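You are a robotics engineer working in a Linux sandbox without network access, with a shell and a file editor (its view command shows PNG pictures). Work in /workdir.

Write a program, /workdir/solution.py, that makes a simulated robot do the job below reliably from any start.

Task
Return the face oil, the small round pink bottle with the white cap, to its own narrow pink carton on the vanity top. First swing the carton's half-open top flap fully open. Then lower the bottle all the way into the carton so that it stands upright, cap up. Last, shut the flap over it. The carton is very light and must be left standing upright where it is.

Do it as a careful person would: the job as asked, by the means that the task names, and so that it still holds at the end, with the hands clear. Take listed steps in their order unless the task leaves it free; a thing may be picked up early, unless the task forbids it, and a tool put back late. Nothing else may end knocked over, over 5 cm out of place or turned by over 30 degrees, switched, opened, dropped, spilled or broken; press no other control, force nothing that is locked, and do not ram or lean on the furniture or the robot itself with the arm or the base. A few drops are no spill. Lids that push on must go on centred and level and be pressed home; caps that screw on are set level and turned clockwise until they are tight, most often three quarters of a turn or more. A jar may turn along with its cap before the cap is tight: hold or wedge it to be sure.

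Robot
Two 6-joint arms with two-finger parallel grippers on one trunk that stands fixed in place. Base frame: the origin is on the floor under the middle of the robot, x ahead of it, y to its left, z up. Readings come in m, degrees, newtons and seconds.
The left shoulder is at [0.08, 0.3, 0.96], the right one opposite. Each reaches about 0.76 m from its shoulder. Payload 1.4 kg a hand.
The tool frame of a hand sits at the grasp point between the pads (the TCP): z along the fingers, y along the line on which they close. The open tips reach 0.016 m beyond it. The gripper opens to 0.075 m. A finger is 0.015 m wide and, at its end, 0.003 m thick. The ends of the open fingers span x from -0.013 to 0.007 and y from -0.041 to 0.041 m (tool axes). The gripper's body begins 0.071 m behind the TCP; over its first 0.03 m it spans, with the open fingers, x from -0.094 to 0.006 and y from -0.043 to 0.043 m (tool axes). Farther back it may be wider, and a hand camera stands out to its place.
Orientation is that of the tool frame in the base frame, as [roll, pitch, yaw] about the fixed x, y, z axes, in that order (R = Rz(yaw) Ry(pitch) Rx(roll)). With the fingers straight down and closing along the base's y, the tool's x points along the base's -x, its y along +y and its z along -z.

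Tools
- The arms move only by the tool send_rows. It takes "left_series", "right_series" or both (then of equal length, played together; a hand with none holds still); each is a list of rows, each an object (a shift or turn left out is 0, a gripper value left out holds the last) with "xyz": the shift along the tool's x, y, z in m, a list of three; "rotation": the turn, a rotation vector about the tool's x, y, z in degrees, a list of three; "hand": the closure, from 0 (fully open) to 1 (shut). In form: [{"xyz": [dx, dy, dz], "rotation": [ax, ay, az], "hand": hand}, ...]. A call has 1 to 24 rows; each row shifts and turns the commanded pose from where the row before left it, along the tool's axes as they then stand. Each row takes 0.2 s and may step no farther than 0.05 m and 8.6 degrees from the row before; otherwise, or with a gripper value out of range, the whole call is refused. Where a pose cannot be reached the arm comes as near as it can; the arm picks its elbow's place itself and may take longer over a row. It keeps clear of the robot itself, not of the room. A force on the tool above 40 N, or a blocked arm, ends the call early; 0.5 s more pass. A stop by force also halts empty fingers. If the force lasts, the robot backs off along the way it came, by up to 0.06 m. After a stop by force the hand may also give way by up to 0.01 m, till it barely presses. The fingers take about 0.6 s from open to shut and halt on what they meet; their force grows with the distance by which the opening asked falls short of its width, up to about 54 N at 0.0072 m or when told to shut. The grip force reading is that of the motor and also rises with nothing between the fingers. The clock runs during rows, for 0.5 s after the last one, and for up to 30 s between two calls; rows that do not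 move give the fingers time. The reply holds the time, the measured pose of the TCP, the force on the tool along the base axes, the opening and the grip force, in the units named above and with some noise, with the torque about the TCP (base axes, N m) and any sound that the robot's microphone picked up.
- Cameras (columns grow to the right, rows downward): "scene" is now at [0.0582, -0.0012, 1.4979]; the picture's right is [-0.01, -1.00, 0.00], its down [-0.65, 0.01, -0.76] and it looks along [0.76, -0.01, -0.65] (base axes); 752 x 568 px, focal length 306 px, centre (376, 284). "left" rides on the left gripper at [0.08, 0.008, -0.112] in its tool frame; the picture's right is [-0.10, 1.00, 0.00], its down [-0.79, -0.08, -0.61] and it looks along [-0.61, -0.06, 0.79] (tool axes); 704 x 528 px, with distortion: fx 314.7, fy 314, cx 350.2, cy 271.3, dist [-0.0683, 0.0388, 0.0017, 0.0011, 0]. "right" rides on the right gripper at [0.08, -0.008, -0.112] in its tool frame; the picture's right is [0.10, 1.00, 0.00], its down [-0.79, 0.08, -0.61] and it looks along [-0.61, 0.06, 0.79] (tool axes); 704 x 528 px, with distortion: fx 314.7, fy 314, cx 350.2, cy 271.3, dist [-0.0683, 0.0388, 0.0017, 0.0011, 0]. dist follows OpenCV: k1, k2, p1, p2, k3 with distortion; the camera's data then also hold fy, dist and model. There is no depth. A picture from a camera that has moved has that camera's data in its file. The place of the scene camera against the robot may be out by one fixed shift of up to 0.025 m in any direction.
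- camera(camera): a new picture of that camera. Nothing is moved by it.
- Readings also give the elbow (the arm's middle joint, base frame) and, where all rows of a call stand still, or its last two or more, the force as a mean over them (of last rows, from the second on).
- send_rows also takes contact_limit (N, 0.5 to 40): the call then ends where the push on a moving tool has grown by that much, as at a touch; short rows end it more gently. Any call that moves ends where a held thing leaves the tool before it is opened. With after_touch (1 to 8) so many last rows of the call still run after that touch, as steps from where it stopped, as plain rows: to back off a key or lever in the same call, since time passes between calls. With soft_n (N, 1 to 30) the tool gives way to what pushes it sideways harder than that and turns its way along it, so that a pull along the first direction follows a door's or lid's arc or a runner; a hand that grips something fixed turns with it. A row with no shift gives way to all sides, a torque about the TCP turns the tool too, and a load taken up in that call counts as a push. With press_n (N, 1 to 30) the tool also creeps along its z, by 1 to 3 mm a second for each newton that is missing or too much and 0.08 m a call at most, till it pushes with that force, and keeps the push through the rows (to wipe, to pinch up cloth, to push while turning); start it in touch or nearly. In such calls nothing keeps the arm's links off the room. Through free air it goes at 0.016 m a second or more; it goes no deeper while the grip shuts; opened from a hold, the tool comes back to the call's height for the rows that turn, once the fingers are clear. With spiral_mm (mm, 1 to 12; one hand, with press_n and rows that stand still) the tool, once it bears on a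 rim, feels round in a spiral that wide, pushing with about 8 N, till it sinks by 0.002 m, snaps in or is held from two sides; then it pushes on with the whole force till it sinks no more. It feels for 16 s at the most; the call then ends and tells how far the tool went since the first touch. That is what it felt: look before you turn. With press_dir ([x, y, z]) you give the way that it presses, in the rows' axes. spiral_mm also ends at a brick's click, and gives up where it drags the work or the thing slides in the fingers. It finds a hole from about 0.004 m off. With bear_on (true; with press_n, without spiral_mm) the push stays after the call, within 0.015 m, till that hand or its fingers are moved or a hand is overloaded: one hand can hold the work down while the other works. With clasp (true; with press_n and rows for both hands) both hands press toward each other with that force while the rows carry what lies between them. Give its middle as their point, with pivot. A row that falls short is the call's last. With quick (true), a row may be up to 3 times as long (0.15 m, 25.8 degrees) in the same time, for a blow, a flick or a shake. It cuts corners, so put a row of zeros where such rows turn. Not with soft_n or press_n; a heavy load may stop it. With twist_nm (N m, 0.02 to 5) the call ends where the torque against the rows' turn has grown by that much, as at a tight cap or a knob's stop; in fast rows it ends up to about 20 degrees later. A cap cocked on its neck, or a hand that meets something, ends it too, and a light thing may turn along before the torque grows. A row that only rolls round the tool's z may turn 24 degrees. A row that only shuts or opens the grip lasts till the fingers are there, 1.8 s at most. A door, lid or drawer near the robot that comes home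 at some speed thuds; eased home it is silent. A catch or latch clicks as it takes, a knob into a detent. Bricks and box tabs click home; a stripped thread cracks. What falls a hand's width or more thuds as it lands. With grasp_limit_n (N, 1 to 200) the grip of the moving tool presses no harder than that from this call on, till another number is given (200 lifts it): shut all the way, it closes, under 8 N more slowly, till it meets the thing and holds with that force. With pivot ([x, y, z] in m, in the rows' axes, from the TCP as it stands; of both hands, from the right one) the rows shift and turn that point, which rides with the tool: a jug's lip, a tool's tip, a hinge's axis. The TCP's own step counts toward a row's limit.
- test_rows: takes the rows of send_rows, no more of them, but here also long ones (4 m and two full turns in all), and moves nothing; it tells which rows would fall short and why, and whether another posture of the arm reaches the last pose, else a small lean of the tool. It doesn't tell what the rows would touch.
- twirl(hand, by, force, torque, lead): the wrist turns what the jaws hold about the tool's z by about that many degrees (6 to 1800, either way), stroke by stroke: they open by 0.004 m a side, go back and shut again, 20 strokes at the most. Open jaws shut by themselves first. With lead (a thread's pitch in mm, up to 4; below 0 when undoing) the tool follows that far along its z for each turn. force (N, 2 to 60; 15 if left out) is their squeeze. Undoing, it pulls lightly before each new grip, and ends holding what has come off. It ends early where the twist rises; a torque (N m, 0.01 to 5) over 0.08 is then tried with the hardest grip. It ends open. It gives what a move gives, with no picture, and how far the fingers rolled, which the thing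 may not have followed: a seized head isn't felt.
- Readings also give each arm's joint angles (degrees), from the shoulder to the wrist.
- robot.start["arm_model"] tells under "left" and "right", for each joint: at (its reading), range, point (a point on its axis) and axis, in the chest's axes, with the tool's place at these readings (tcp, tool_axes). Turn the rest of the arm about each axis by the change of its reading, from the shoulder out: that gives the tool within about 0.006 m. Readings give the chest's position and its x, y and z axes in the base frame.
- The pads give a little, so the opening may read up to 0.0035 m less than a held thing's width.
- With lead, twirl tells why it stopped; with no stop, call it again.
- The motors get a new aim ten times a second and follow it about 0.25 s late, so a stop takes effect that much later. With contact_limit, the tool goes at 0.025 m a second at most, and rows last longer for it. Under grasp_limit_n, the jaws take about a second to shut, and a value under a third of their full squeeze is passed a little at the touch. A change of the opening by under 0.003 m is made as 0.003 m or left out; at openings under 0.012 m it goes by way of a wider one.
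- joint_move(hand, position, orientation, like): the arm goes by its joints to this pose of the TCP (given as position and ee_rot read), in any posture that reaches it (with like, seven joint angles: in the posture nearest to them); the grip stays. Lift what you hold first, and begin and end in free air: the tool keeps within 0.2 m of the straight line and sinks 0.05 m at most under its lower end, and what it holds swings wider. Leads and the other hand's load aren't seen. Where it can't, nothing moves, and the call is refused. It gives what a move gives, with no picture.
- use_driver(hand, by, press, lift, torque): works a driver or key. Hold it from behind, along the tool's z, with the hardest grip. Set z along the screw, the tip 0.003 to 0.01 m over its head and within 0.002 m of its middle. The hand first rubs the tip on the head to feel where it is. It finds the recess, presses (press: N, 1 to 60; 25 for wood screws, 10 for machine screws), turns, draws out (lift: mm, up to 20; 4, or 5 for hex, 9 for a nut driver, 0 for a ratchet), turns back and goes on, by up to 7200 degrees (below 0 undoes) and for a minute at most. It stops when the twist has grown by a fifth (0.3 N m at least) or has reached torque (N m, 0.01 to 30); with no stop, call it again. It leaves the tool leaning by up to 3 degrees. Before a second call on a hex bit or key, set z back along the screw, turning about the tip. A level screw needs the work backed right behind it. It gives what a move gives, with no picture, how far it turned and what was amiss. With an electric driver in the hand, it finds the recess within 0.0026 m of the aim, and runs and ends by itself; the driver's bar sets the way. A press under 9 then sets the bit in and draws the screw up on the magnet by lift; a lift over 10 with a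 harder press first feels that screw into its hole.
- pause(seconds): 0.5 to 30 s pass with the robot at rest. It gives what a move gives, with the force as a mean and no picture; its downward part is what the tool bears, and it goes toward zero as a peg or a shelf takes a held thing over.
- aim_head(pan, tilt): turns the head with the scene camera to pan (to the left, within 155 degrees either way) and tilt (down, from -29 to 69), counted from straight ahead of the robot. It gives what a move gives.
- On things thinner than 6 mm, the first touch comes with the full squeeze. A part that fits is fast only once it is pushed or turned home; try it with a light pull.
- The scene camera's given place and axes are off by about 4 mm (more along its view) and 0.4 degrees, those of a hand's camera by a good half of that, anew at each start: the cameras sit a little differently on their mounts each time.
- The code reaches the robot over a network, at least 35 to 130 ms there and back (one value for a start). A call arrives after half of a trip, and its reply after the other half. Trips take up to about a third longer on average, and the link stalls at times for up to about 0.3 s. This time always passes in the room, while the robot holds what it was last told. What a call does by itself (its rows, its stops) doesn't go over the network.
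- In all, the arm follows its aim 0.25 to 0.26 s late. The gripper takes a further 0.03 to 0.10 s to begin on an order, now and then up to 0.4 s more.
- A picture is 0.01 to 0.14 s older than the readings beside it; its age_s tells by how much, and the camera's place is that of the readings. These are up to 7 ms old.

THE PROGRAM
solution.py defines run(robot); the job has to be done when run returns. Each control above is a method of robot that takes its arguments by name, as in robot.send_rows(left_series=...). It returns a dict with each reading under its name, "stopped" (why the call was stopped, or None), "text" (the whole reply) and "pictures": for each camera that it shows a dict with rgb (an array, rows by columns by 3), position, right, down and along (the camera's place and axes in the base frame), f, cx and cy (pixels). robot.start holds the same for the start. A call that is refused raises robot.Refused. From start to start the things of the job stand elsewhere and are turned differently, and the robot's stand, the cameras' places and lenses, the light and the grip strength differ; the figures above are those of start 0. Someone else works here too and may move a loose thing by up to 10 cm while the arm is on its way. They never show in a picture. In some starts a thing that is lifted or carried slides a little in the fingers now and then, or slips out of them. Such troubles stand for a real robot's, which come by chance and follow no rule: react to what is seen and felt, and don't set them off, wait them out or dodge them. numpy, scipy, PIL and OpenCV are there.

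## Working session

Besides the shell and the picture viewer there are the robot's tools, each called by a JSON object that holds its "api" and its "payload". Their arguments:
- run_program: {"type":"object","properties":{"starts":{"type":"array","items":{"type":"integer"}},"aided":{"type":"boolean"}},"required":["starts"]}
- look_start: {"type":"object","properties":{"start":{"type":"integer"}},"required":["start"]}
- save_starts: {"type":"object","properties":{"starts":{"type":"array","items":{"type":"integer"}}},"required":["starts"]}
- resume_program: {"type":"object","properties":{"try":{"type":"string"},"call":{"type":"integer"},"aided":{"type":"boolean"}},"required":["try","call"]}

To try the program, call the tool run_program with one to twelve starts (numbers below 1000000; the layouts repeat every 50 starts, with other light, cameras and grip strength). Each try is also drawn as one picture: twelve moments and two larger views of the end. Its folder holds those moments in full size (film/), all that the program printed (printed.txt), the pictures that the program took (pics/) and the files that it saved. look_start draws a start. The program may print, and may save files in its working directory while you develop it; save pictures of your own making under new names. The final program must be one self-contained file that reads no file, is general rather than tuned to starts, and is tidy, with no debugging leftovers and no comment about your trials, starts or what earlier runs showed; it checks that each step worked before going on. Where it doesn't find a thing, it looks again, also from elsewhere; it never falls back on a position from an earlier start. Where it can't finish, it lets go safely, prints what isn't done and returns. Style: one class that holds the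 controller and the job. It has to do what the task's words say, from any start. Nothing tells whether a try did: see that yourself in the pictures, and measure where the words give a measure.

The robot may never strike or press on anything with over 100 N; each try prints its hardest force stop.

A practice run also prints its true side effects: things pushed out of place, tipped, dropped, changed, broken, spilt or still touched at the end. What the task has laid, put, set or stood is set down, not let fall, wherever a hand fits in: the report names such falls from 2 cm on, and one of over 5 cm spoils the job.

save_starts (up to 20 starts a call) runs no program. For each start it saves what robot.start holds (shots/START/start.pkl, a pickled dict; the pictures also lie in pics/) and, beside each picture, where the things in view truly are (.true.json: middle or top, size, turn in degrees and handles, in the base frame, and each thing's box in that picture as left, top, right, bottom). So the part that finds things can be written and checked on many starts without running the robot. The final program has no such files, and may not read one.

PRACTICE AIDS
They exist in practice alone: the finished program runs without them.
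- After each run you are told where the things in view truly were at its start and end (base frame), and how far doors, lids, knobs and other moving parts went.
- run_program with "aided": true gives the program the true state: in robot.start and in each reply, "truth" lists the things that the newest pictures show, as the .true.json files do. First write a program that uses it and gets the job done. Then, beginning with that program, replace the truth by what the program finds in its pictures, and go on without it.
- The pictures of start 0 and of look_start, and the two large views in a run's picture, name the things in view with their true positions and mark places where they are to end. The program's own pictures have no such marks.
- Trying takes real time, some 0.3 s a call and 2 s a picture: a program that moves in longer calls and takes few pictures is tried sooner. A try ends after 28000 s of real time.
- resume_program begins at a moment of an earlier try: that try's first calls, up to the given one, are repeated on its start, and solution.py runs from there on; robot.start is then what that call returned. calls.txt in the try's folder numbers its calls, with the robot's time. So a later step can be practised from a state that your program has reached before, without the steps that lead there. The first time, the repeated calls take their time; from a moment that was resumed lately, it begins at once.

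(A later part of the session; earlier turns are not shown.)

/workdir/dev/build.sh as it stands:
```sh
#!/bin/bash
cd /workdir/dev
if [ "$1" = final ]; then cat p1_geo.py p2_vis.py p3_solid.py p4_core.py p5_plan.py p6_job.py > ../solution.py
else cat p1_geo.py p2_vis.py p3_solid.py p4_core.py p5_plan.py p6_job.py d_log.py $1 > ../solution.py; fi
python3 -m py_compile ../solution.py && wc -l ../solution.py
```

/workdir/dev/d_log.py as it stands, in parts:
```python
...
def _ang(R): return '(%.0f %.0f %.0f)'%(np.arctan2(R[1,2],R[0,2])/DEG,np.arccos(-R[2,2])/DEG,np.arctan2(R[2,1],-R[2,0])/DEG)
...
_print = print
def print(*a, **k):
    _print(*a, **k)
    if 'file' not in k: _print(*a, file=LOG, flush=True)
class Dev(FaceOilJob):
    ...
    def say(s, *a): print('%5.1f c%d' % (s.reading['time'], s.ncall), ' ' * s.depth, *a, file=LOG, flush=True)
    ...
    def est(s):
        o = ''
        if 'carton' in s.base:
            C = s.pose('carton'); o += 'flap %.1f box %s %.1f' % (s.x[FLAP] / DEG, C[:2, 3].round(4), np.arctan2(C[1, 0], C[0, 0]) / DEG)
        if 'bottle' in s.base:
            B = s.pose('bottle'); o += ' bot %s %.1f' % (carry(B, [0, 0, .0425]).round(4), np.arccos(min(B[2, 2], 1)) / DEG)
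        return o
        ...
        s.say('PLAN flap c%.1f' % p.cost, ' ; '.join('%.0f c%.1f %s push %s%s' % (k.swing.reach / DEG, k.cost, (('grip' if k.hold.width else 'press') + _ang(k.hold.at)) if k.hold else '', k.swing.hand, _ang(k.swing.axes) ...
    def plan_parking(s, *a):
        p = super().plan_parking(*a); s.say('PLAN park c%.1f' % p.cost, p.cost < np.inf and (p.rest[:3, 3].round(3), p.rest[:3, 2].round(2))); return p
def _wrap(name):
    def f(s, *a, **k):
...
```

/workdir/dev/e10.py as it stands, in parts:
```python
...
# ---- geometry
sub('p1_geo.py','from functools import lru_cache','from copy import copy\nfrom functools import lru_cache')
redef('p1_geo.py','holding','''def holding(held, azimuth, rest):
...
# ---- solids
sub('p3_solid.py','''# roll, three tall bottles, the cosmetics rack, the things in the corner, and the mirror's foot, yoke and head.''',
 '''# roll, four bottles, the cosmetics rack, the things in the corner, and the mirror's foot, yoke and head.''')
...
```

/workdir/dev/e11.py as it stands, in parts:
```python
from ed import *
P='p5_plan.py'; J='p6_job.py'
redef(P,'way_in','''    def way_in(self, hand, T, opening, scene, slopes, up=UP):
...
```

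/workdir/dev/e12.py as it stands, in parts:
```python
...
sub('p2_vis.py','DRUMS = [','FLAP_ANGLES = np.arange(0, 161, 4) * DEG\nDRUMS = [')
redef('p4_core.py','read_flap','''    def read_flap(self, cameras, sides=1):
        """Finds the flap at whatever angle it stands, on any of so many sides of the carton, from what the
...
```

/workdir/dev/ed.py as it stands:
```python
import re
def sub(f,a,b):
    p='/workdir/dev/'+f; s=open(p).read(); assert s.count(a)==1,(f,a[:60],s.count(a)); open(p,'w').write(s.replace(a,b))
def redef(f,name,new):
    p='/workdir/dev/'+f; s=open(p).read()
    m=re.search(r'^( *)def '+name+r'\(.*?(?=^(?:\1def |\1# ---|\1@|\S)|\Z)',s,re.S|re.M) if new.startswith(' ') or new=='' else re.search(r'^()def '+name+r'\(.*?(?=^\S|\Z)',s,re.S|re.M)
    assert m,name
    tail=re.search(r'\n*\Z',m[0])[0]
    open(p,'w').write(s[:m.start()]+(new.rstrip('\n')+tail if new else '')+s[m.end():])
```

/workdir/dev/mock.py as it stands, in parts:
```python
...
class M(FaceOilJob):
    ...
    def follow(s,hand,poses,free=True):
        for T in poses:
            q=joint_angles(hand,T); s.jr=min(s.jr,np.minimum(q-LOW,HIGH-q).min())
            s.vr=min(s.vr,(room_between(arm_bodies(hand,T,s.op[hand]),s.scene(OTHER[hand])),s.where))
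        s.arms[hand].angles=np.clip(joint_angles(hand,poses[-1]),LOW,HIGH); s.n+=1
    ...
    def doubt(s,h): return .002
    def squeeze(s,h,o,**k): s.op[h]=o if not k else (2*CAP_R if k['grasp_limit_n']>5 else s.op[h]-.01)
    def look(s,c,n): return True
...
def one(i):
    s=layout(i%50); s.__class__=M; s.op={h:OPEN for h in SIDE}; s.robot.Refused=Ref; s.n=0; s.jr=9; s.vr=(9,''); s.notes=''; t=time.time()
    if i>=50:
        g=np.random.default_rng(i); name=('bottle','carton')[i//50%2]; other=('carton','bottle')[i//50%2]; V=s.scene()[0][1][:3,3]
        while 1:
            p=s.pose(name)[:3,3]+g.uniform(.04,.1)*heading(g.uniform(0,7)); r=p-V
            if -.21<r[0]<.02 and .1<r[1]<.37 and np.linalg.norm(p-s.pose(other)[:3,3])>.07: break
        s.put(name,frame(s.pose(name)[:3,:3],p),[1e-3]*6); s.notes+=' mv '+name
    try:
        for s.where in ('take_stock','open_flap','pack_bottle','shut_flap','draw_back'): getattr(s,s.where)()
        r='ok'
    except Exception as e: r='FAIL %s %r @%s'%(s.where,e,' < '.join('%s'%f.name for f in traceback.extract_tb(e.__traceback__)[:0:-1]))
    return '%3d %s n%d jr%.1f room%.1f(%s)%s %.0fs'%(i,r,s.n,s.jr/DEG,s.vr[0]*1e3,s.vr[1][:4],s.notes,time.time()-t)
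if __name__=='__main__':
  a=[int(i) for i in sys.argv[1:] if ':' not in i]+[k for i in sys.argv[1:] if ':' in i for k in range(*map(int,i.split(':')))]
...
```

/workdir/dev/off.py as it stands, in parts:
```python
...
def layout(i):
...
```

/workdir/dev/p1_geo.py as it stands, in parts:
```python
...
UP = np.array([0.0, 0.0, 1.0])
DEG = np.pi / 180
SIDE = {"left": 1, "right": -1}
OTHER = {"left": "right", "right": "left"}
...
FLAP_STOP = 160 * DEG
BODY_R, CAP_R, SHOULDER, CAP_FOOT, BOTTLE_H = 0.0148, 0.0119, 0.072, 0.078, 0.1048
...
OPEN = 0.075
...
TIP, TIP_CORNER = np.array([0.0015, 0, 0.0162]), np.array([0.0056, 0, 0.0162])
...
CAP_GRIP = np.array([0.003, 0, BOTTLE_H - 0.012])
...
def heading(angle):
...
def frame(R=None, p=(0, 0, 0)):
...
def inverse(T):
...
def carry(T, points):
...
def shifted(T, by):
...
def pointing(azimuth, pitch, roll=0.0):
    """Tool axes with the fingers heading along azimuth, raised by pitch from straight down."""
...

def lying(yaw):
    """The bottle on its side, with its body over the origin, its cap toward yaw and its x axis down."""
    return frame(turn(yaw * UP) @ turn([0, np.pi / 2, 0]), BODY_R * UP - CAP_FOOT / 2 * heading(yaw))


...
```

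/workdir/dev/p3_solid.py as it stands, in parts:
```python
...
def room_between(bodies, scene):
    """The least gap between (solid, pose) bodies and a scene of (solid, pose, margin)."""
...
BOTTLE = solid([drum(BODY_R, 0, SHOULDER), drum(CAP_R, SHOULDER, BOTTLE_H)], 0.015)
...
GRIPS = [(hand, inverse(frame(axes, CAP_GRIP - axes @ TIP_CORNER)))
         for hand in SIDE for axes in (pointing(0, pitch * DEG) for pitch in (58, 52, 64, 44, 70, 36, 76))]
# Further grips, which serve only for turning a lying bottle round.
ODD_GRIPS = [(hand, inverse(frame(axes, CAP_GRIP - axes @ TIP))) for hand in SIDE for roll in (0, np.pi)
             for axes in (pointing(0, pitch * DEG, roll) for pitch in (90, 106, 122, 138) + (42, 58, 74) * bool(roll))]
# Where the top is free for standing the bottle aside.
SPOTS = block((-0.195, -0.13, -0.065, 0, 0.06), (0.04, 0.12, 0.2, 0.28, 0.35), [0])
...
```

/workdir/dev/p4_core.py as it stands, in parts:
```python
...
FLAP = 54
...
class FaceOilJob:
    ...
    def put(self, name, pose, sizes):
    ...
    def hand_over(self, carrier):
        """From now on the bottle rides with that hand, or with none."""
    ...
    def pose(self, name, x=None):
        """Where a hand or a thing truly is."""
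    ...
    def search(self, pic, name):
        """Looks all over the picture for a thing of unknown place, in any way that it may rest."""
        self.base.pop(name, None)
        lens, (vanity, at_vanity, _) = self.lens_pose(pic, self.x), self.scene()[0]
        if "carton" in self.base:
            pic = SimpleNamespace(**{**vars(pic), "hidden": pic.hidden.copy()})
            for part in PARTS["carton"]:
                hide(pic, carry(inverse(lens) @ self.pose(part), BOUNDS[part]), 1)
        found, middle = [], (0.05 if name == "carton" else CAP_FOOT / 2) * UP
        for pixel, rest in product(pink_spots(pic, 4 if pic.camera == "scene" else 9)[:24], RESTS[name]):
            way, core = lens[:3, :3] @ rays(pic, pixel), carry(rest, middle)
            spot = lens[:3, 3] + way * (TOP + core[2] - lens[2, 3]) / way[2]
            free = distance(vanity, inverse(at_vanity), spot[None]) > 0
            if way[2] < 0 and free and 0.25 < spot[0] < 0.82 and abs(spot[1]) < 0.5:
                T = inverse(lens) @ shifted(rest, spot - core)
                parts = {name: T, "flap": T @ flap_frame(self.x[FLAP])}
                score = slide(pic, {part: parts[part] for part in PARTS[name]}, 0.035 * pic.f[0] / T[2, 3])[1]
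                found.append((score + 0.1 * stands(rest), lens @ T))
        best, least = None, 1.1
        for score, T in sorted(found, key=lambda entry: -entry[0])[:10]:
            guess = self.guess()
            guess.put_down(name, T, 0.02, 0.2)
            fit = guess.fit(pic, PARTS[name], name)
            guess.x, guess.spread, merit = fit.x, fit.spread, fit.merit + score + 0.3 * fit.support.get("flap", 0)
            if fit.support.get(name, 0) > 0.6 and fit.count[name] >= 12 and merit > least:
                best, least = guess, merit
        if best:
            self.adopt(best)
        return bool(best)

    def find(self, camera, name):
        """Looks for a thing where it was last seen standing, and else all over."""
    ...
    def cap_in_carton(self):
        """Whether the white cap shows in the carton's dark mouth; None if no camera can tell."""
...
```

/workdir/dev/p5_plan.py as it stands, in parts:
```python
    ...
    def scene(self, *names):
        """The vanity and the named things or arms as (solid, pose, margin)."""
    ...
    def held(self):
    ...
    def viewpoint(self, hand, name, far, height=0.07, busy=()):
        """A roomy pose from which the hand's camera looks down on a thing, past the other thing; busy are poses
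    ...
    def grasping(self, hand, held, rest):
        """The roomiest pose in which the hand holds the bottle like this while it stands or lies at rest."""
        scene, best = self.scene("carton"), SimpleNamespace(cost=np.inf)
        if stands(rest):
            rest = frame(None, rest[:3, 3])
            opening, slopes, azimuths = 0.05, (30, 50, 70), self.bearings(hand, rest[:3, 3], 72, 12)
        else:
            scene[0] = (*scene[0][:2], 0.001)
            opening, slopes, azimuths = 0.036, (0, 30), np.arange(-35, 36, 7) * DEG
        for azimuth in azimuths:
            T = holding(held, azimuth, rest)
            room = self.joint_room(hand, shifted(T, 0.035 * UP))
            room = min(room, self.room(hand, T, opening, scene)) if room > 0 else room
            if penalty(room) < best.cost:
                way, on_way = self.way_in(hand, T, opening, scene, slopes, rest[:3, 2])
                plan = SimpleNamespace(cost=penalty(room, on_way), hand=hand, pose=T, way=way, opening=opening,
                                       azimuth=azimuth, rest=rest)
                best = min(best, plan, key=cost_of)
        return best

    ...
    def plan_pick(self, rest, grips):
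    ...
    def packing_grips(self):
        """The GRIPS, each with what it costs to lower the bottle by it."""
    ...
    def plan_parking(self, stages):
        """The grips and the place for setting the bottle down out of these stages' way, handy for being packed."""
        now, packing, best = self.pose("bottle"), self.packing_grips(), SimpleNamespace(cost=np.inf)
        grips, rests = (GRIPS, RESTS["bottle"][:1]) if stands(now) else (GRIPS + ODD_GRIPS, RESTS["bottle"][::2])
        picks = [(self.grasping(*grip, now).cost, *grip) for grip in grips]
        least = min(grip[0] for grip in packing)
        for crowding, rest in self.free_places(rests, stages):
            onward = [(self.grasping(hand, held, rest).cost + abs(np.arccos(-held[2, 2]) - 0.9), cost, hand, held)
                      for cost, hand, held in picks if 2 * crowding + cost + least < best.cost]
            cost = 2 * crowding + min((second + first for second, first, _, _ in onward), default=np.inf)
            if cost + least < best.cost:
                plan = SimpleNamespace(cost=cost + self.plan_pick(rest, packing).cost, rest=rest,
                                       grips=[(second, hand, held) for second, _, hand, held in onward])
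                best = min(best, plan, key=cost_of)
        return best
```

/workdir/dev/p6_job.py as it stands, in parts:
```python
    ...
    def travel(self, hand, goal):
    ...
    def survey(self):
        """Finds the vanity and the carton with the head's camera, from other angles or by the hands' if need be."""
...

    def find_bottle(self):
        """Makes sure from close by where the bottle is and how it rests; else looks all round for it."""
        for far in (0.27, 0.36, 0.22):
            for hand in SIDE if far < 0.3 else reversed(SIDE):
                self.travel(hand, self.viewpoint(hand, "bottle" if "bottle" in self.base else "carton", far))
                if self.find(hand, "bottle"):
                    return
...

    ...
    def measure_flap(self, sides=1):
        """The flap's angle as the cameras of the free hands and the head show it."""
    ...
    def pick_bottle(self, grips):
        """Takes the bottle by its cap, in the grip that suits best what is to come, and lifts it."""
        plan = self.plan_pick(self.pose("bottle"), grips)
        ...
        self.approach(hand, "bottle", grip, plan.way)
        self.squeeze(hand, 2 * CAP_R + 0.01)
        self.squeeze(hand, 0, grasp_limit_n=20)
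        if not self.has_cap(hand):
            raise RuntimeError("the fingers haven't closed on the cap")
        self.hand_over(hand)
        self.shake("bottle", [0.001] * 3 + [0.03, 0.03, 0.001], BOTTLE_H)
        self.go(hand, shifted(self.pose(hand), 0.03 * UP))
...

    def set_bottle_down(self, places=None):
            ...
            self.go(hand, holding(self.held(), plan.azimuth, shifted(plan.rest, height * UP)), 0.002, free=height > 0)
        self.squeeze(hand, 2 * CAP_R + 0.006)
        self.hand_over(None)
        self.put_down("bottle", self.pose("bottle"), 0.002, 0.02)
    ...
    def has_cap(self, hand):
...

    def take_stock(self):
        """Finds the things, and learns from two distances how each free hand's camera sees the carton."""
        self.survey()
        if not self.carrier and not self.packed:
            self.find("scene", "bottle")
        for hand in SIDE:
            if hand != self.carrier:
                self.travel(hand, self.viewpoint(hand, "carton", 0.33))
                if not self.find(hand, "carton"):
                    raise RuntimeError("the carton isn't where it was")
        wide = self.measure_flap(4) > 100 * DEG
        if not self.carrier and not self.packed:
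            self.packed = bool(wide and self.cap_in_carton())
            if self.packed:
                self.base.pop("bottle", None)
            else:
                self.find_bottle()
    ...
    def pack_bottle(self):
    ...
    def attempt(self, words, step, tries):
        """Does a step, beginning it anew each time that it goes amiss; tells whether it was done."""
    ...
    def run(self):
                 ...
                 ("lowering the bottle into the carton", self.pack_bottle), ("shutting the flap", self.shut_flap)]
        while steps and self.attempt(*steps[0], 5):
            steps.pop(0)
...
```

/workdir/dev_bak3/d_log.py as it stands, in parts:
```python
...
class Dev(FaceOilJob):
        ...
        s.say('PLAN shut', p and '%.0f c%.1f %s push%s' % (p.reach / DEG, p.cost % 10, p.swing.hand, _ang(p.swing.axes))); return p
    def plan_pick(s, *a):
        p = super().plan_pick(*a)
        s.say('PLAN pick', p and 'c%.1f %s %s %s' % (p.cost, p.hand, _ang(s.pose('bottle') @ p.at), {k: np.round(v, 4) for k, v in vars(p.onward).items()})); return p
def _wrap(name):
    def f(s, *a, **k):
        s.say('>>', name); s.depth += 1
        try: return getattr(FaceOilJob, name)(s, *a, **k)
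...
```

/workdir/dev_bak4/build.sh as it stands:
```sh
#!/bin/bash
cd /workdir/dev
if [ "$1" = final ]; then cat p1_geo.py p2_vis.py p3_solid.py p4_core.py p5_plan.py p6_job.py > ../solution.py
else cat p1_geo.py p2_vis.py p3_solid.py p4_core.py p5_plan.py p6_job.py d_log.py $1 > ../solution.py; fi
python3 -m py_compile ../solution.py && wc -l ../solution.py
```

View /workdir/m.png

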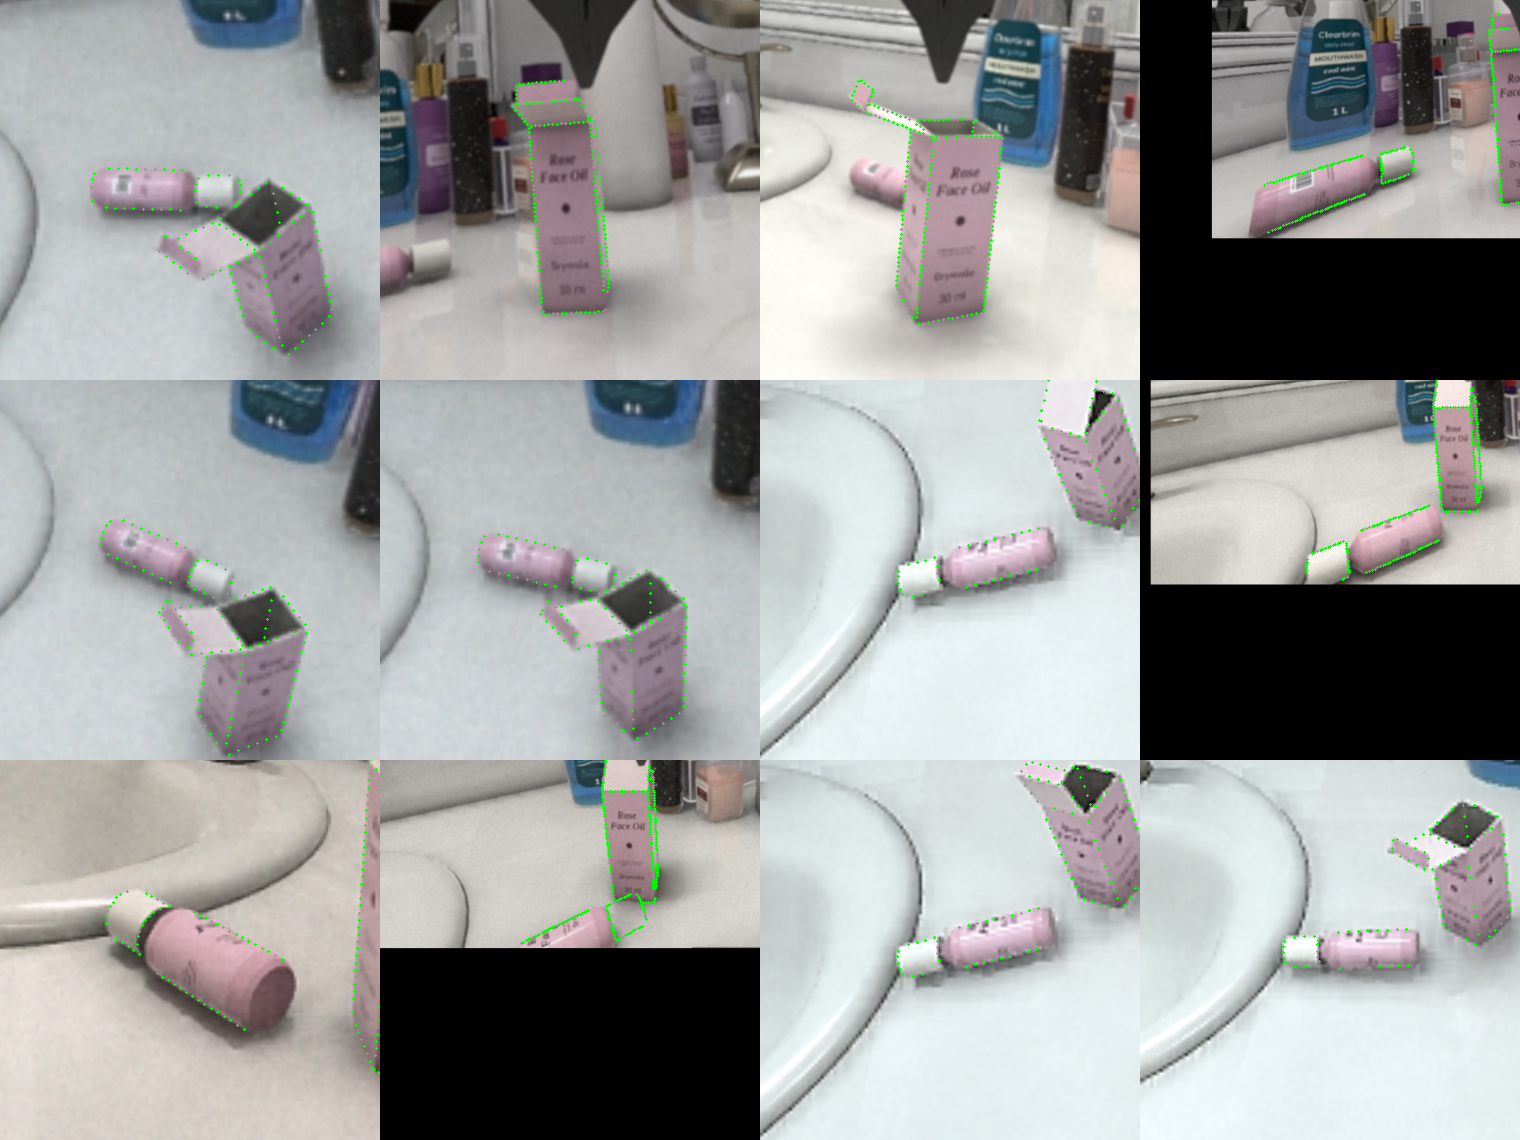

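```bash
cd /workdir/dev; python3 - <<'E'
from ed import *
sub('p4_core.py','''        self.base.pop(name, None)
        lens, (vanity''','''        lens, (vanity''')
sub('p4_core.py','''        if "carton" in self.base:
            pic = SimpleNamespace(**{**vars(pic), "hidden": pic.hidden.copy()})
''','''        if name == "bottle":
''')
redef('p6_job.py','find_bottle','''    def find_bottle(self, glimpsed):
        """Looks round for the bottle till it is glimpsed, then makes sure from close by how it rests."""
        for far, hand in product((0.27, 0.36, 0.22), SIDE):
            self.travel(hand, self.viewpoint(hand, "bottle" if glimpsed else "carton", far))
            if self.find(hand, "bottle"):
                if glimpsed:
                    return
                glimpsed = True
        raise RuntimeError("the bottle can't be seen")
''')
redef('p6_job.py','take_stock','''    def take_stock(self):
        """Finds the things, and learns from two distances how each free hand's camera sees the carton."""
        self.survey()
        loose = not self.carrier and not self.packed
        glimpsed = loose and self.find("scene", "bottle")
        for hand in SIDE:
            if hand != self.carrier:
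                self.travel(hand, self.viewpoint(hand, "carton", 0.33))
                if not self.find(hand, "carton"):
                    raise RuntimeError("the carton isn't where it was")
        if self.measure_flap(4) > 100 * DEG and loose and self.cap_in_carton():
            self.base.pop("bottle", None)
            self.packed = True
        elif loose:
            self.find_bottle(glimpsed)
''')
E
cat > t21.py <<'E'
# planner coverage for lying bottles
from mock import *
def one(i):
    s=layout(i%50); s.__class__=M; s.op={h:OPEN for h in SIDE}; s.robot.Refused=Ref; s.n=0; s.jr=9; s.vr=(9,''); s.notes=''; t=time.time(); s.where='pack'
    g=np.random.default_rng(i); V=s.scene()[0][1][:3,3]; s.x[FLAP]=FLAP_STOP; B=s.pose('bottle')[:3,3]; C=s.pose('carton')[:3,3]
    while 1:
        yaw=g.uniform(-np.pi,np.pi); p=B+g.uniform(0,.7)*(C-B)+g.uniform(.02,.09)*heading(g.uniform(0,7)); T=shifted(lying(yaw),p)
        if room_between([(BOTTLE,shifted(T,.012*UP))],s.scene('carton'))>0 and p[0]-V[0]>-.24: break
    s.put('bottle',T,[1e-3]*6); grips=s.packing_grips(); d=s.plan_pick(T,grips).cost-min(k[0] for k in grips)
    anyg=[(h[0],round(np.arccos(-H[2,2])/DEG),int(H[1,1]<0)) for h,H in GRIPS+ODD_GRIPS if s.grasping(h,H,T).cost<np.inf]
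    try: s.pack_bottle(); r='ok'
    except Exception as e: r='FAIL %r @%s'%(e,' < '.join('%s'%f.name for f in traceback.extract_tb(e.__traceback__)[:0:-1]))
    return '%3d p%s rel%s yaw%4.0f dC%.2f direct %.1f grips %d %s room%.1f%s %.0fs'%(i,p[:2].round(2),(p-V)[:2].round(2),yaw/DEG,np.linalg.norm(p-C),d,len(anyg),r,s.vr[0]*1e3,s.notes,time.time()-t)
if __name__=='__main__':
  with Pool(2) as P:
    for o in P.imap(one,range(*map(int,sys.argv[1].split(':')))): print(o,flush=True)
E
timeout 560 python3 t21.py 0:30 | cut -c1-230
```

```text
  0 p[0.59 0.1 ] rel[-0.04  0.35] yaw  49 dC0.15 direct inf grips 0 FAIL RuntimeError("the bottle can't be moved to a handy place") @park_bottle < pack_bottle room9000.0 PARK 2s
  1 p[0.56 0.02] rel[-0.07  0.22] yaw   4 dC0.09 direct inf grips 2 ok room0.2 PARK drop18 7s
  2 p[0.64 0.14] rel[0.   0.34] yaw -86 dC0.14 direct inf grips 0 FAIL RuntimeError("the bottle can't be moved to a handy place") @park_bottle < pack_bottle room9000.0 PARK 2s
  3 p[0.49 0.03] rel[-0.09  0.23] yaw-149 dC0.05 direct 0.5 grips 14 ok room3.5 drop13 3s
  4 p[0.66 0.1 ] rel[0.03 0.35] yaw 160 dC0.21 direct inf grips 2 ok room0.8 PARK drop13 5s
  5 p[0.53 0.04] rel[-0.16  0.29] yaw 110 dC0.08 direct inf grips 7 ok room5.6 PARK drop15 3s
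  6 p[0.55 0.02] rel[-0.08  0.27] yaw  14 dC0.10 direct inf grips 2 ok room1.8 PARK drop14 5s
  7 p[0.53 0.1 ] rel[-0.1   0.35] yaw  45 dC0.14 direct inf grips 1 ok room-2.4 PARK drop13 7s
  8 p[0.57 0.08] rel[-0.06  0.28] yaw 133 dC0.09 direct inf grips 3 ok room5.6 PARK drop15 3s
  9 p[0.59 0.05] rel[-0.04  0.2 ] yaw 133 dC0.11 direct inf grips 3 ok room5.6 PARK drop14 3s
 10 p[0.52 0.16] rel[-0.11  0.31] yaw 164 dC0.11 direct inf grips 4 ok room5.6 PARK drop14 3s
 11 p[0.57 0.17] rel[-0.07  0.32] yaw-134 dC0.12 direct 0.6 grips 12 ok room4.2 drop14 2s
 12 p[0.52 0.08] rel[-0.07  0.23] yaw -90 dC0.12 direct inf grips 2 ok room0.2 PARK drop18 9s
 13 p[ 0.64 -0.01] rel[0.06 0.34] yaw-152 dC0.07 direct inf grips 1 ok room-2.2 PARK drop16 4s
 14 p[ 0.53 -0.01] rel[-0.05  0.24] yaw 119 dC0.10 direct inf grips 8 ok room-2.5 PARK drop13 4s
 15 p[0.49 0.08] rel[-0.14  0.28] yaw  26 dC0.19 direct inf grips 5 ok room-1.5 PARK drop16 3s
 16 p[0.6  0.01] rel[-0.03  0.21] yaw  44 dC0.13 direct inf grips 1 ok room-2.5 PARK drop13 4s
 17 p[0.39 0.06] rel[-0.2   0.31] yaw 124 dC0.21 direct 6.0 grips 13 ok room5.6 PARK drop15 6s
 18 p[0.46 0.13] rel[-0.17  0.28] yaw 169 dC0.15 direct inf grips 15 ok room-27.4 PARK drop13 4s
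 19 p[0.55 0.1 ] rel[-0.09  0.3 ] yaw -29 dC0.05 direct inf grips 0 FAIL RuntimeError("the bottle can't be moved to a handy place") @park_bottle < pack_bottle room9000.0 PARK 3s
 20 p[ 0.5  -0.02] rel[-0.14  0.28] yaw -79 dC0.15 direct 0.6 grips 13 ok room2.5 drop15 2s
 21 p[0.63 0.13] rel[-0.01  0.33] yaw 101 dC0.15 direct inf grips 5 ok room0.8 PARK drop15 3s
 22 p[0.51 0.1 ] rel[-0.18  0.3 ] yaw -48 dC0.15 direct inf grips 2 ok room-2.7 PARK drop18 5s
 23 p[0.48 0.1 ] rel[-0.11  0.25] yaw  70 dC0.05 direct 0.8 grips 11 ok room-0.6 drop14 3s
 24 p[0.54 0.15] rel[-0.09  0.35] yaw  87 dC0.07 direct inf grips 1 ok room-2.7 PARK drop14 3s
 25 p[0.47 0.07] rel[-0.12  0.27] yaw-122 dC0.18 direct 1.2 grips 16 ok room1.0 drop20 3s
 26 p[0.55 0.18] rel[-0.03  0.33] yaw  -3 dC0.10 direct inf grips 2 ok room1.0 PARK drop16 8s
 27 p[ 0.5  -0.04] rel[-0.13  0.21] yaw  71 dC0.13 direct 7.2 grips 14 ok room-1.3 PARK drop17 4s
 28 p[0.56 0.07] rel[-0.02  0.27] yaw-162 dC0.08 direct inf grips 5 ok room2.3 PARK drop17 3s
 29 p[0.55 0.15] rel[-0.19  0.35] yaw-162 dC0.18 direct inf grips 6 ok room4.8 PARK drop16 3s
```

```bash
cd /workdir/dev; python3 - <<'E'
from ed import *
s=open('p3_solid.py').read(); a=s.index('# Further grips'); b=s.index('# Where the top is free')
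s=s[:a]+'''# Further grips, on the body or across the cap, which serve only for turning a lying bottle round.
ODD_GRIPS = [(hand, inverse(frame(axes, height * UP + axes @ (0.003 * UP - TIP))))
             for height, pitches in ((0.02, range(42, 139, 16)), (0.055, range(42, 139, 16)), (0.091, (88, 100)))
             for hand in SIDE for axes in (pointing(0, pitch * DEG, roll) for pitch in pitches for roll in (0, np.pi))]
'''+s[b:]
open('p3_solid.py','w').write(s)
sub('p1_geo.py','''def lying(yaw):''','''def girth(held):
    """The bottle's width where the fingertips have it."""
    return 2 * (CAP_R if carry(inverse(held), TIP)[2] > SHOULDER else BODY_R)


def lying(yaw):''')
sub('p5_plan.py','''            scene[0] = (*scene[0][:2], 0.001)
            opening, slopes, azimuths = 0.036, (0, 30), np.arange(-35, 36, 7) * DEG''','''            scene[0] = (*scene[0][:2], 0.0)
            opening, slopes, azimuths = girth(held) + 0.01, (0, 30), np.arange(-42, 43, 6) * DEG''')
sub('p5_plan.py','''        picks = [(self.grasping(*grip, now).cost, *grip) for grip in grips]
''','''        picks = sorted(((self.grasping(*grip, now).cost, *grip) for grip in grips), key=lambda pick: pick[0])[:14]
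''')
J='p6_job.py'
sub(J,'''        self.squeeze(hand, 2 * CAP_R + 0.01)
        self.squeeze(hand, 0, grasp_limit_n=20)
        if not self.has_cap(hand):
            raise RuntimeError("the fingers haven't closed on the cap")
        self.hand_over(hand)
''','''        self.squeeze(hand, girth(inverse(grip)) + 0.01)
        self.squeeze(hand, 0, grasp_limit_n=20)
        if not self.has_bottle(hand):
            raise RuntimeError("the fingers haven't closed on the bottle")
        self.hand_over(hand)
''')
sub(J,'''Takes the bottle by its cap, in the grip that suits best what is to come, and lifts it.''','''Takes the bottle in the one of these grips that suits best what is to come, and lifts it.''')
sub(J,'''        self.squeeze(hand, 2 * CAP_R + 0.006)
        self.hand_over(None)''','''        self.squeeze(hand, girth(self.held()) + 0.006)
        self.hand_over(None)''')
redef(J,'has_cap','''    def has_bottle(self, hand):
        return -0.005 < self.opening(hand) - girth(inverse(self.pose(hand)) @ self.pose("bottle")) < 0.002
''')
s=open(J).read().replace('has_cap','has_bottle'); open(J,'w').write(s)
sub('mock.py',"(2*CAP_R if k['grasp_limit_n']>5","(girth(inverse(s.pose(h))@s.pose('bottle')) if k['grasp_limit_n']>5")
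sub('mock.py',"s.scene(OTHER[hand])),s.where))","s.scene(OTHER[hand])),s.where+':'+'<'.join(f.name for f in traceback.extract_stack()[-2:-5:-1])))")
sub('mock.py',"s.vr[1][:4]","s.vr[1] if s.vr[0]<0 else ''")
sub('t21.py',"room%.1f%s %.0fs'","room%.1f %s%s %.0fs'"); sub('t21.py',"s.vr[0]*1e3,","s.vr[0]*1e3,s.vr[1] if s.vr[0]<-.004 else '',")
E
timeout 570 python3 t21.py 0:50 | cut -c1-200
```

```text
  0 p[0.59 0.1 ] rel[-0.04  0.35] yaw  49 dC0.15 direct inf grips 10 ok room-3.0  PARK drop13 8s
  1 p[0.56 0.02] rel[-0.07  0.22] yaw   4 dC0.09 direct inf grips 8 ok room3.0  PARK drop18 17s
  2 p[0.64 0.14] rel[0.   0.34] yaw -86 dC0.14 direct inf grips 5 ok room-2.7  PARK drop16 10s
  3 p[0.49 0.03] rel[-0.09  0.23] yaw-149 dC0.05 direct 0.5 grips 26 ok room3.5  drop13 4s
  4 p[0.66 0.1 ] rel[0.03 0.35] yaw 160 dC0.21 direct inf grips 2 ok room3.9  PARK drop13 6s
  5 p[0.53 0.04] rel[-0.16  0.29] yaw 110 dC0.08 direct inf grips 21 ok room4.1  PARK drop15 6s
  6 p[0.55 0.02] rel[-0.08  0.27] yaw  14 dC0.10 direct inf grips 9 ok room2.2  PARK drop14 17s
  7 p[0.53 0.1 ] rel[-0.1   0.35] yaw  45 dC0.14 direct inf grips 12 ok room1.0  PARK drop13 8s
  8 p[0.57 0.08] rel[-0.06  0.28] yaw 133 dC0.09 direct inf grips 6 ok room6.1  PARK drop15 4s
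  9 p[0.59 0.05] rel[-0.04  0.2 ] yaw 133 dC0.11 direct inf grips 7 ok room3.8  PARK drop14 4s
 10 p[0.52 0.16] rel[-0.11  0.31] yaw 164 dC0.11 direct 8.7 grips 12 ok room6.1  PARK drop14 5s
 11 p[0.57 0.17] rel[-0.07  0.32] yaw-134 dC0.12 direct 0.6 grips 20 ok room4.2  drop14 3s
 12 p[0.52 0.08] rel[-0.07  0.23] yaw -90 dC0.12 direct inf grips 10 ok room-1.1  PARK drop13 23s
 13 p[ 0.64 -0.01] rel[0.06 0.34] yaw-152 dC0.07 direct 2.5 grips 1 ok room-3.8  PARK drop16 4s
 14 p[ 0.53 -0.01] rel[-0.05  0.24] yaw 119 dC0.10 direct inf grips 23 ok room-1.0  PARK drop13 5s
 15 p[0.49 0.08] rel[-0.14  0.28] yaw  26 dC0.19 direct inf grips 15 ok room-1.7  PARK drop16 4s
 16 p[0.6  0.01] rel[-0.03  0.21] yaw  44 dC0.13 direct inf grips 10 ok room1.5  PARK drop13 15s
 17 p[0.39 0.06] rel[-0.2   0.31] yaw 124 dC0.21 direct 5.7 grips 33 ok room6.1  PARK drop15 7s
 18 p[0.46 0.13] rel[-0.17  0.28] yaw 169 dC0.15 direct inf grips 23 ok room6.1  PARK drop13 5s
 19 p[0.55 0.1 ] rel[-0.09  0.3 ] yaw -29 dC0.05 direct inf grips 2 ok room-2.7  PARK drop16 9s
 20 p[ 0.5  -0.02] rel[-0.14  0.28] yaw -79 dC0.15 direct 0.5 grips 31 ok room1.1  drop15 3s
 21 p[0.63 0.13] rel[-0.01  0.33] yaw 101 dC0.15 direct inf grips 12 ok room1.5  PARK drop15 4s
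 22 p[0.51 0.1 ] rel[-0.18  0.3 ] yaw -48 dC0.15 direct inf grips 7 ok room-3.2  PARK drop18 12s
 23 p[0.48 0.1 ] rel[-0.11  0.25] yaw  70 dC0.05 direct 0.7 grips 27 ok room0.3  drop14 4s
 24 p[0.54 0.15] rel[-0.09  0.35] yaw  87 dC0.07 direct inf grips 22 ok room0.9  PARK drop14 5s
 25 p[0.47 0.07] rel[-0.12  0.27] yaw-122 dC0.18 direct 1.2 grips 36 ok room1.9  drop20 3s
 26 p[0.55 0.18] rel[-0.03  0.33] yaw  -3 dC0.10 direct inf grips 6 ok room0.3  PARK drop14 17s
 27 p[ 0.5  -0.04] rel[-0.13  0.21] yaw  71 dC0.13 direct 7.1 grips 32 ok room1.5  PARK drop17 4s
 28 p[0.56 0.07] rel[-0.02  0.27] yaw-162 dC0.08 direct inf grips 8 ok room-0.6  PARK drop17 5s
 29 p[0.55 0.15] rel[-0.19  0.35] yaw-162 dC0.18 direct inf grips 11 ok room1.3  PARK drop16 4s
 30 p[ 0.54 -0.04] rel[-0.09  0.21] yaw 102 dC0.08 direct inf grips 2 ok room5.7  PARK drop13 5s
 31 p[ 0.51 -0.01] rel[-0.08  0.24] yaw 145 dC0.11 direct 0.6 grips 20 ok room1.5  drop13 3s
 32 p[0.44 0.08] rel[-0.19  0.33] yaw-122 dC0.13 direct 1.1 grips 35 ok room-2.9  drop13 6s
 33 p[ 0.5  -0.06] rel[-0.13  0.24] yaw  32 dC0.16 direct inf grips 17 ok room2.2  PARK drop18 20s
 34 p[ 0.63 -0.02] rel[0.04 0.23] yaw  -6 dC0.13 direct inf grips 1 ok room-3.0  PARK drop14 8s
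 35 p[0.59 0.05] rel[0.  0.3] yaw -58 dC0.08 direct inf grips 2 ok room3.0  PARK drop16 10s
 36 p[0.51 0.02] rel[-0.12  0.22] yaw-115 dC0.13 direct 1.6 grips 33 ok room-1.7  drop18 2s
 37 p[0.61 0.08] rel[-0.03  0.23] yaw -65 dC0.07 direct inf grips 3 ok room1.5  PARK drop16 11s
 38 p[0.5  0.11] rel[-0.13  0.31] yaw -22 dC0.06 direct inf grips 7 ok room-2.2  PARK drop17 22s
 39 p[0.47 0.16] rel[-0.16  0.36] yaw   1 dC0.10 direct inf grips 11 ok room1.0  PARK drop13 5s
 40 p[ 0.69 -0.04] rel[0.05 0.21] yaw  83 dC0.12 direct inf grips 0 FAIL RuntimeError("the bottle can't be moved to a handy place") @park_bottle < pack_bottle room9000.0  PARK 2s
 41 p[0.58 0.08] rel[-0.06  0.28] yaw 163 dC0.09 direct inf grips 4 ok room1.5  PARK drop13 5s
 42 p[0.51 0.09] rel[-0.13  0.29] yaw-134 dC0.13 direct 0.6 grips 29 ok room1.5  drop13 4s
 43 p[0.62 0.15] rel[-0.01  0.3 ] yaw  55 dC0.17 direct inf grips 15 ok room-3.0  PARK drop15 3s
 44 p[0.54 0.01] rel[-0.09  0.31] yaw-122 dC0.09 direct 1.7 grips 27 ok room-3.3  drop20 3s
 45 p[0.56 0.05] rel[-0.08  0.25] yaw  26 dC0.06 direct inf grips 3 ok room-3.0  PARK drop15 5s
 46 p[ 0.42 -0.03] rel[-0.21  0.27] yaw 146 dC0.23 direct 0.3 grips 38 ok room5.8  drop15 2s
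 47 p[0.56 0.02] rel[-0.02  0.17] yaw   5 dC0.08 direct inf grips 5 ok room3.5  PARK drop16 14s
 48 p[0.57 0.04] rel[-0.01  0.19] yaw -40 dC0.11 direct inf grips 10 ok room-3.9  PARK drop13 20s
 49 p[0.64 0.13] rel[0.01 0.33] yaw  56 dC0.21 direct inf grips 13 ok room-3.6  PARK drop13 5s
```

```bash
cd /workdir/dev; cat > t22.py <<'E'
import t21,lib
from t21 import *
lib.ODD_GRIPS[:]=[(hand, inverse(frame(axes, CAP_GRIP - axes @ TIP))) for hand in SIDE for roll in (0, np.pi) for axes in (pointing(0, pitch * DEG, roll) for pitch in (90, 106, 122, 138) + (42, 58, 74) * bool(roll))]
print(t21.one(18))
E
python3 t22.py; timeout 500 python3 t21.py 50:110 | grep -v "ok room-\?[0-9]\.[0-9]  " | cut -c1-200
```

```text
 18 p[0.46 0.13] rel[-0.17  0.28] yaw 169 dC0.15 direct inf grips 15 ok room5.6  PARK drop13 4s
 51 p[0.52 0.15] rel[-0.11  0.35] yaw 159 dC0.21 direct 1.3 grips 12 ok room-7.7 pack:go<approach<pick_bottle drop16 4s
 52 p[0.62 0.08] rel[-0.01  0.28] yaw  42 dC0.10 direct inf grips 0 FAIL RuntimeError("the bottle can't be moved to a handy place") @park_bottle < pack_bottle room9000.0  PARK 3s
 56 p[ 0.63 -0.06] rel[-0.01  0.19] yaw  81 dC0.07 direct inf grips 0 FAIL RuntimeError("the bottle can't be moved to a handy place") @park_bottle < pack_bottle room9000.0  PARK 2s
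 57 p[0.63 0.05] rel[-0.01  0.3 ] yaw -38 dC0.17 direct inf grips 3 FAIL RuntimeError('the right hand has no clear way') @route < travel < approach < pick_bottle < pack_bottle room1.9  PARK 11s
 90 p[ 0.69 -0.06] rel[0.05 0.19] yaw  71 dC0.11 direct inf grips 0 FAIL RuntimeError("the bottle can't be moved to a handy place") @park_bottle < pack_bottle room9000.0  PARK 2s
108 p[0.68 0.07] rel[0.04 0.27] yaw -94 dC0.11 direct inf grips 0 FAIL RuntimeError("the bottle can't be moved to a handy place") @park_bottle < pack_bottle room9000.0  PARK 2s
```

```bash
cd /workdir/dev; python3 - <<'E'
from ed import *
sub('p6_job.py','self.attempt(*steps[0], 5)','self.attempt(*steps[0], 8)')
sub('d_log.py',"o += ' bot %s %.1f' % (carry(B, [0, 0, .0425]).round(4), np.arccos(min(B[2, 2], 1)) / DEG)","o += ' bot %s %.1f' % (carry(B, [0, 0, .0425]).round(4), np.arccos(min(B[2, 2], 1)) / DEG)")
sub('d_log.py',"    def plan_parking(s, *a):","""    def plan_pick(s, *a):
        p = super().plan_pick(*a)
        if p.cost < np.inf and not getattr(s, 'quiet', 0): s.say('PLAN pick c%.1f' % p.cost, p.hand, _ang(p.pose), 'in bottle', _ang(inverse(p.rest) @ p.pose), 'open', p.opening)
        return p
    def plan_parking(s, *a):
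        s.quiet = 1""")
sub('d_log.py',"p = super().plan_parking(*a); ","p = super().plan_parking(*a); s.quiet = 0; ")
sub('d_log.py',"    _print(*a, **k)\n","    _print(*a, **k)\n")
E
./build.sh
```

```text
1776 ../solution.py
```

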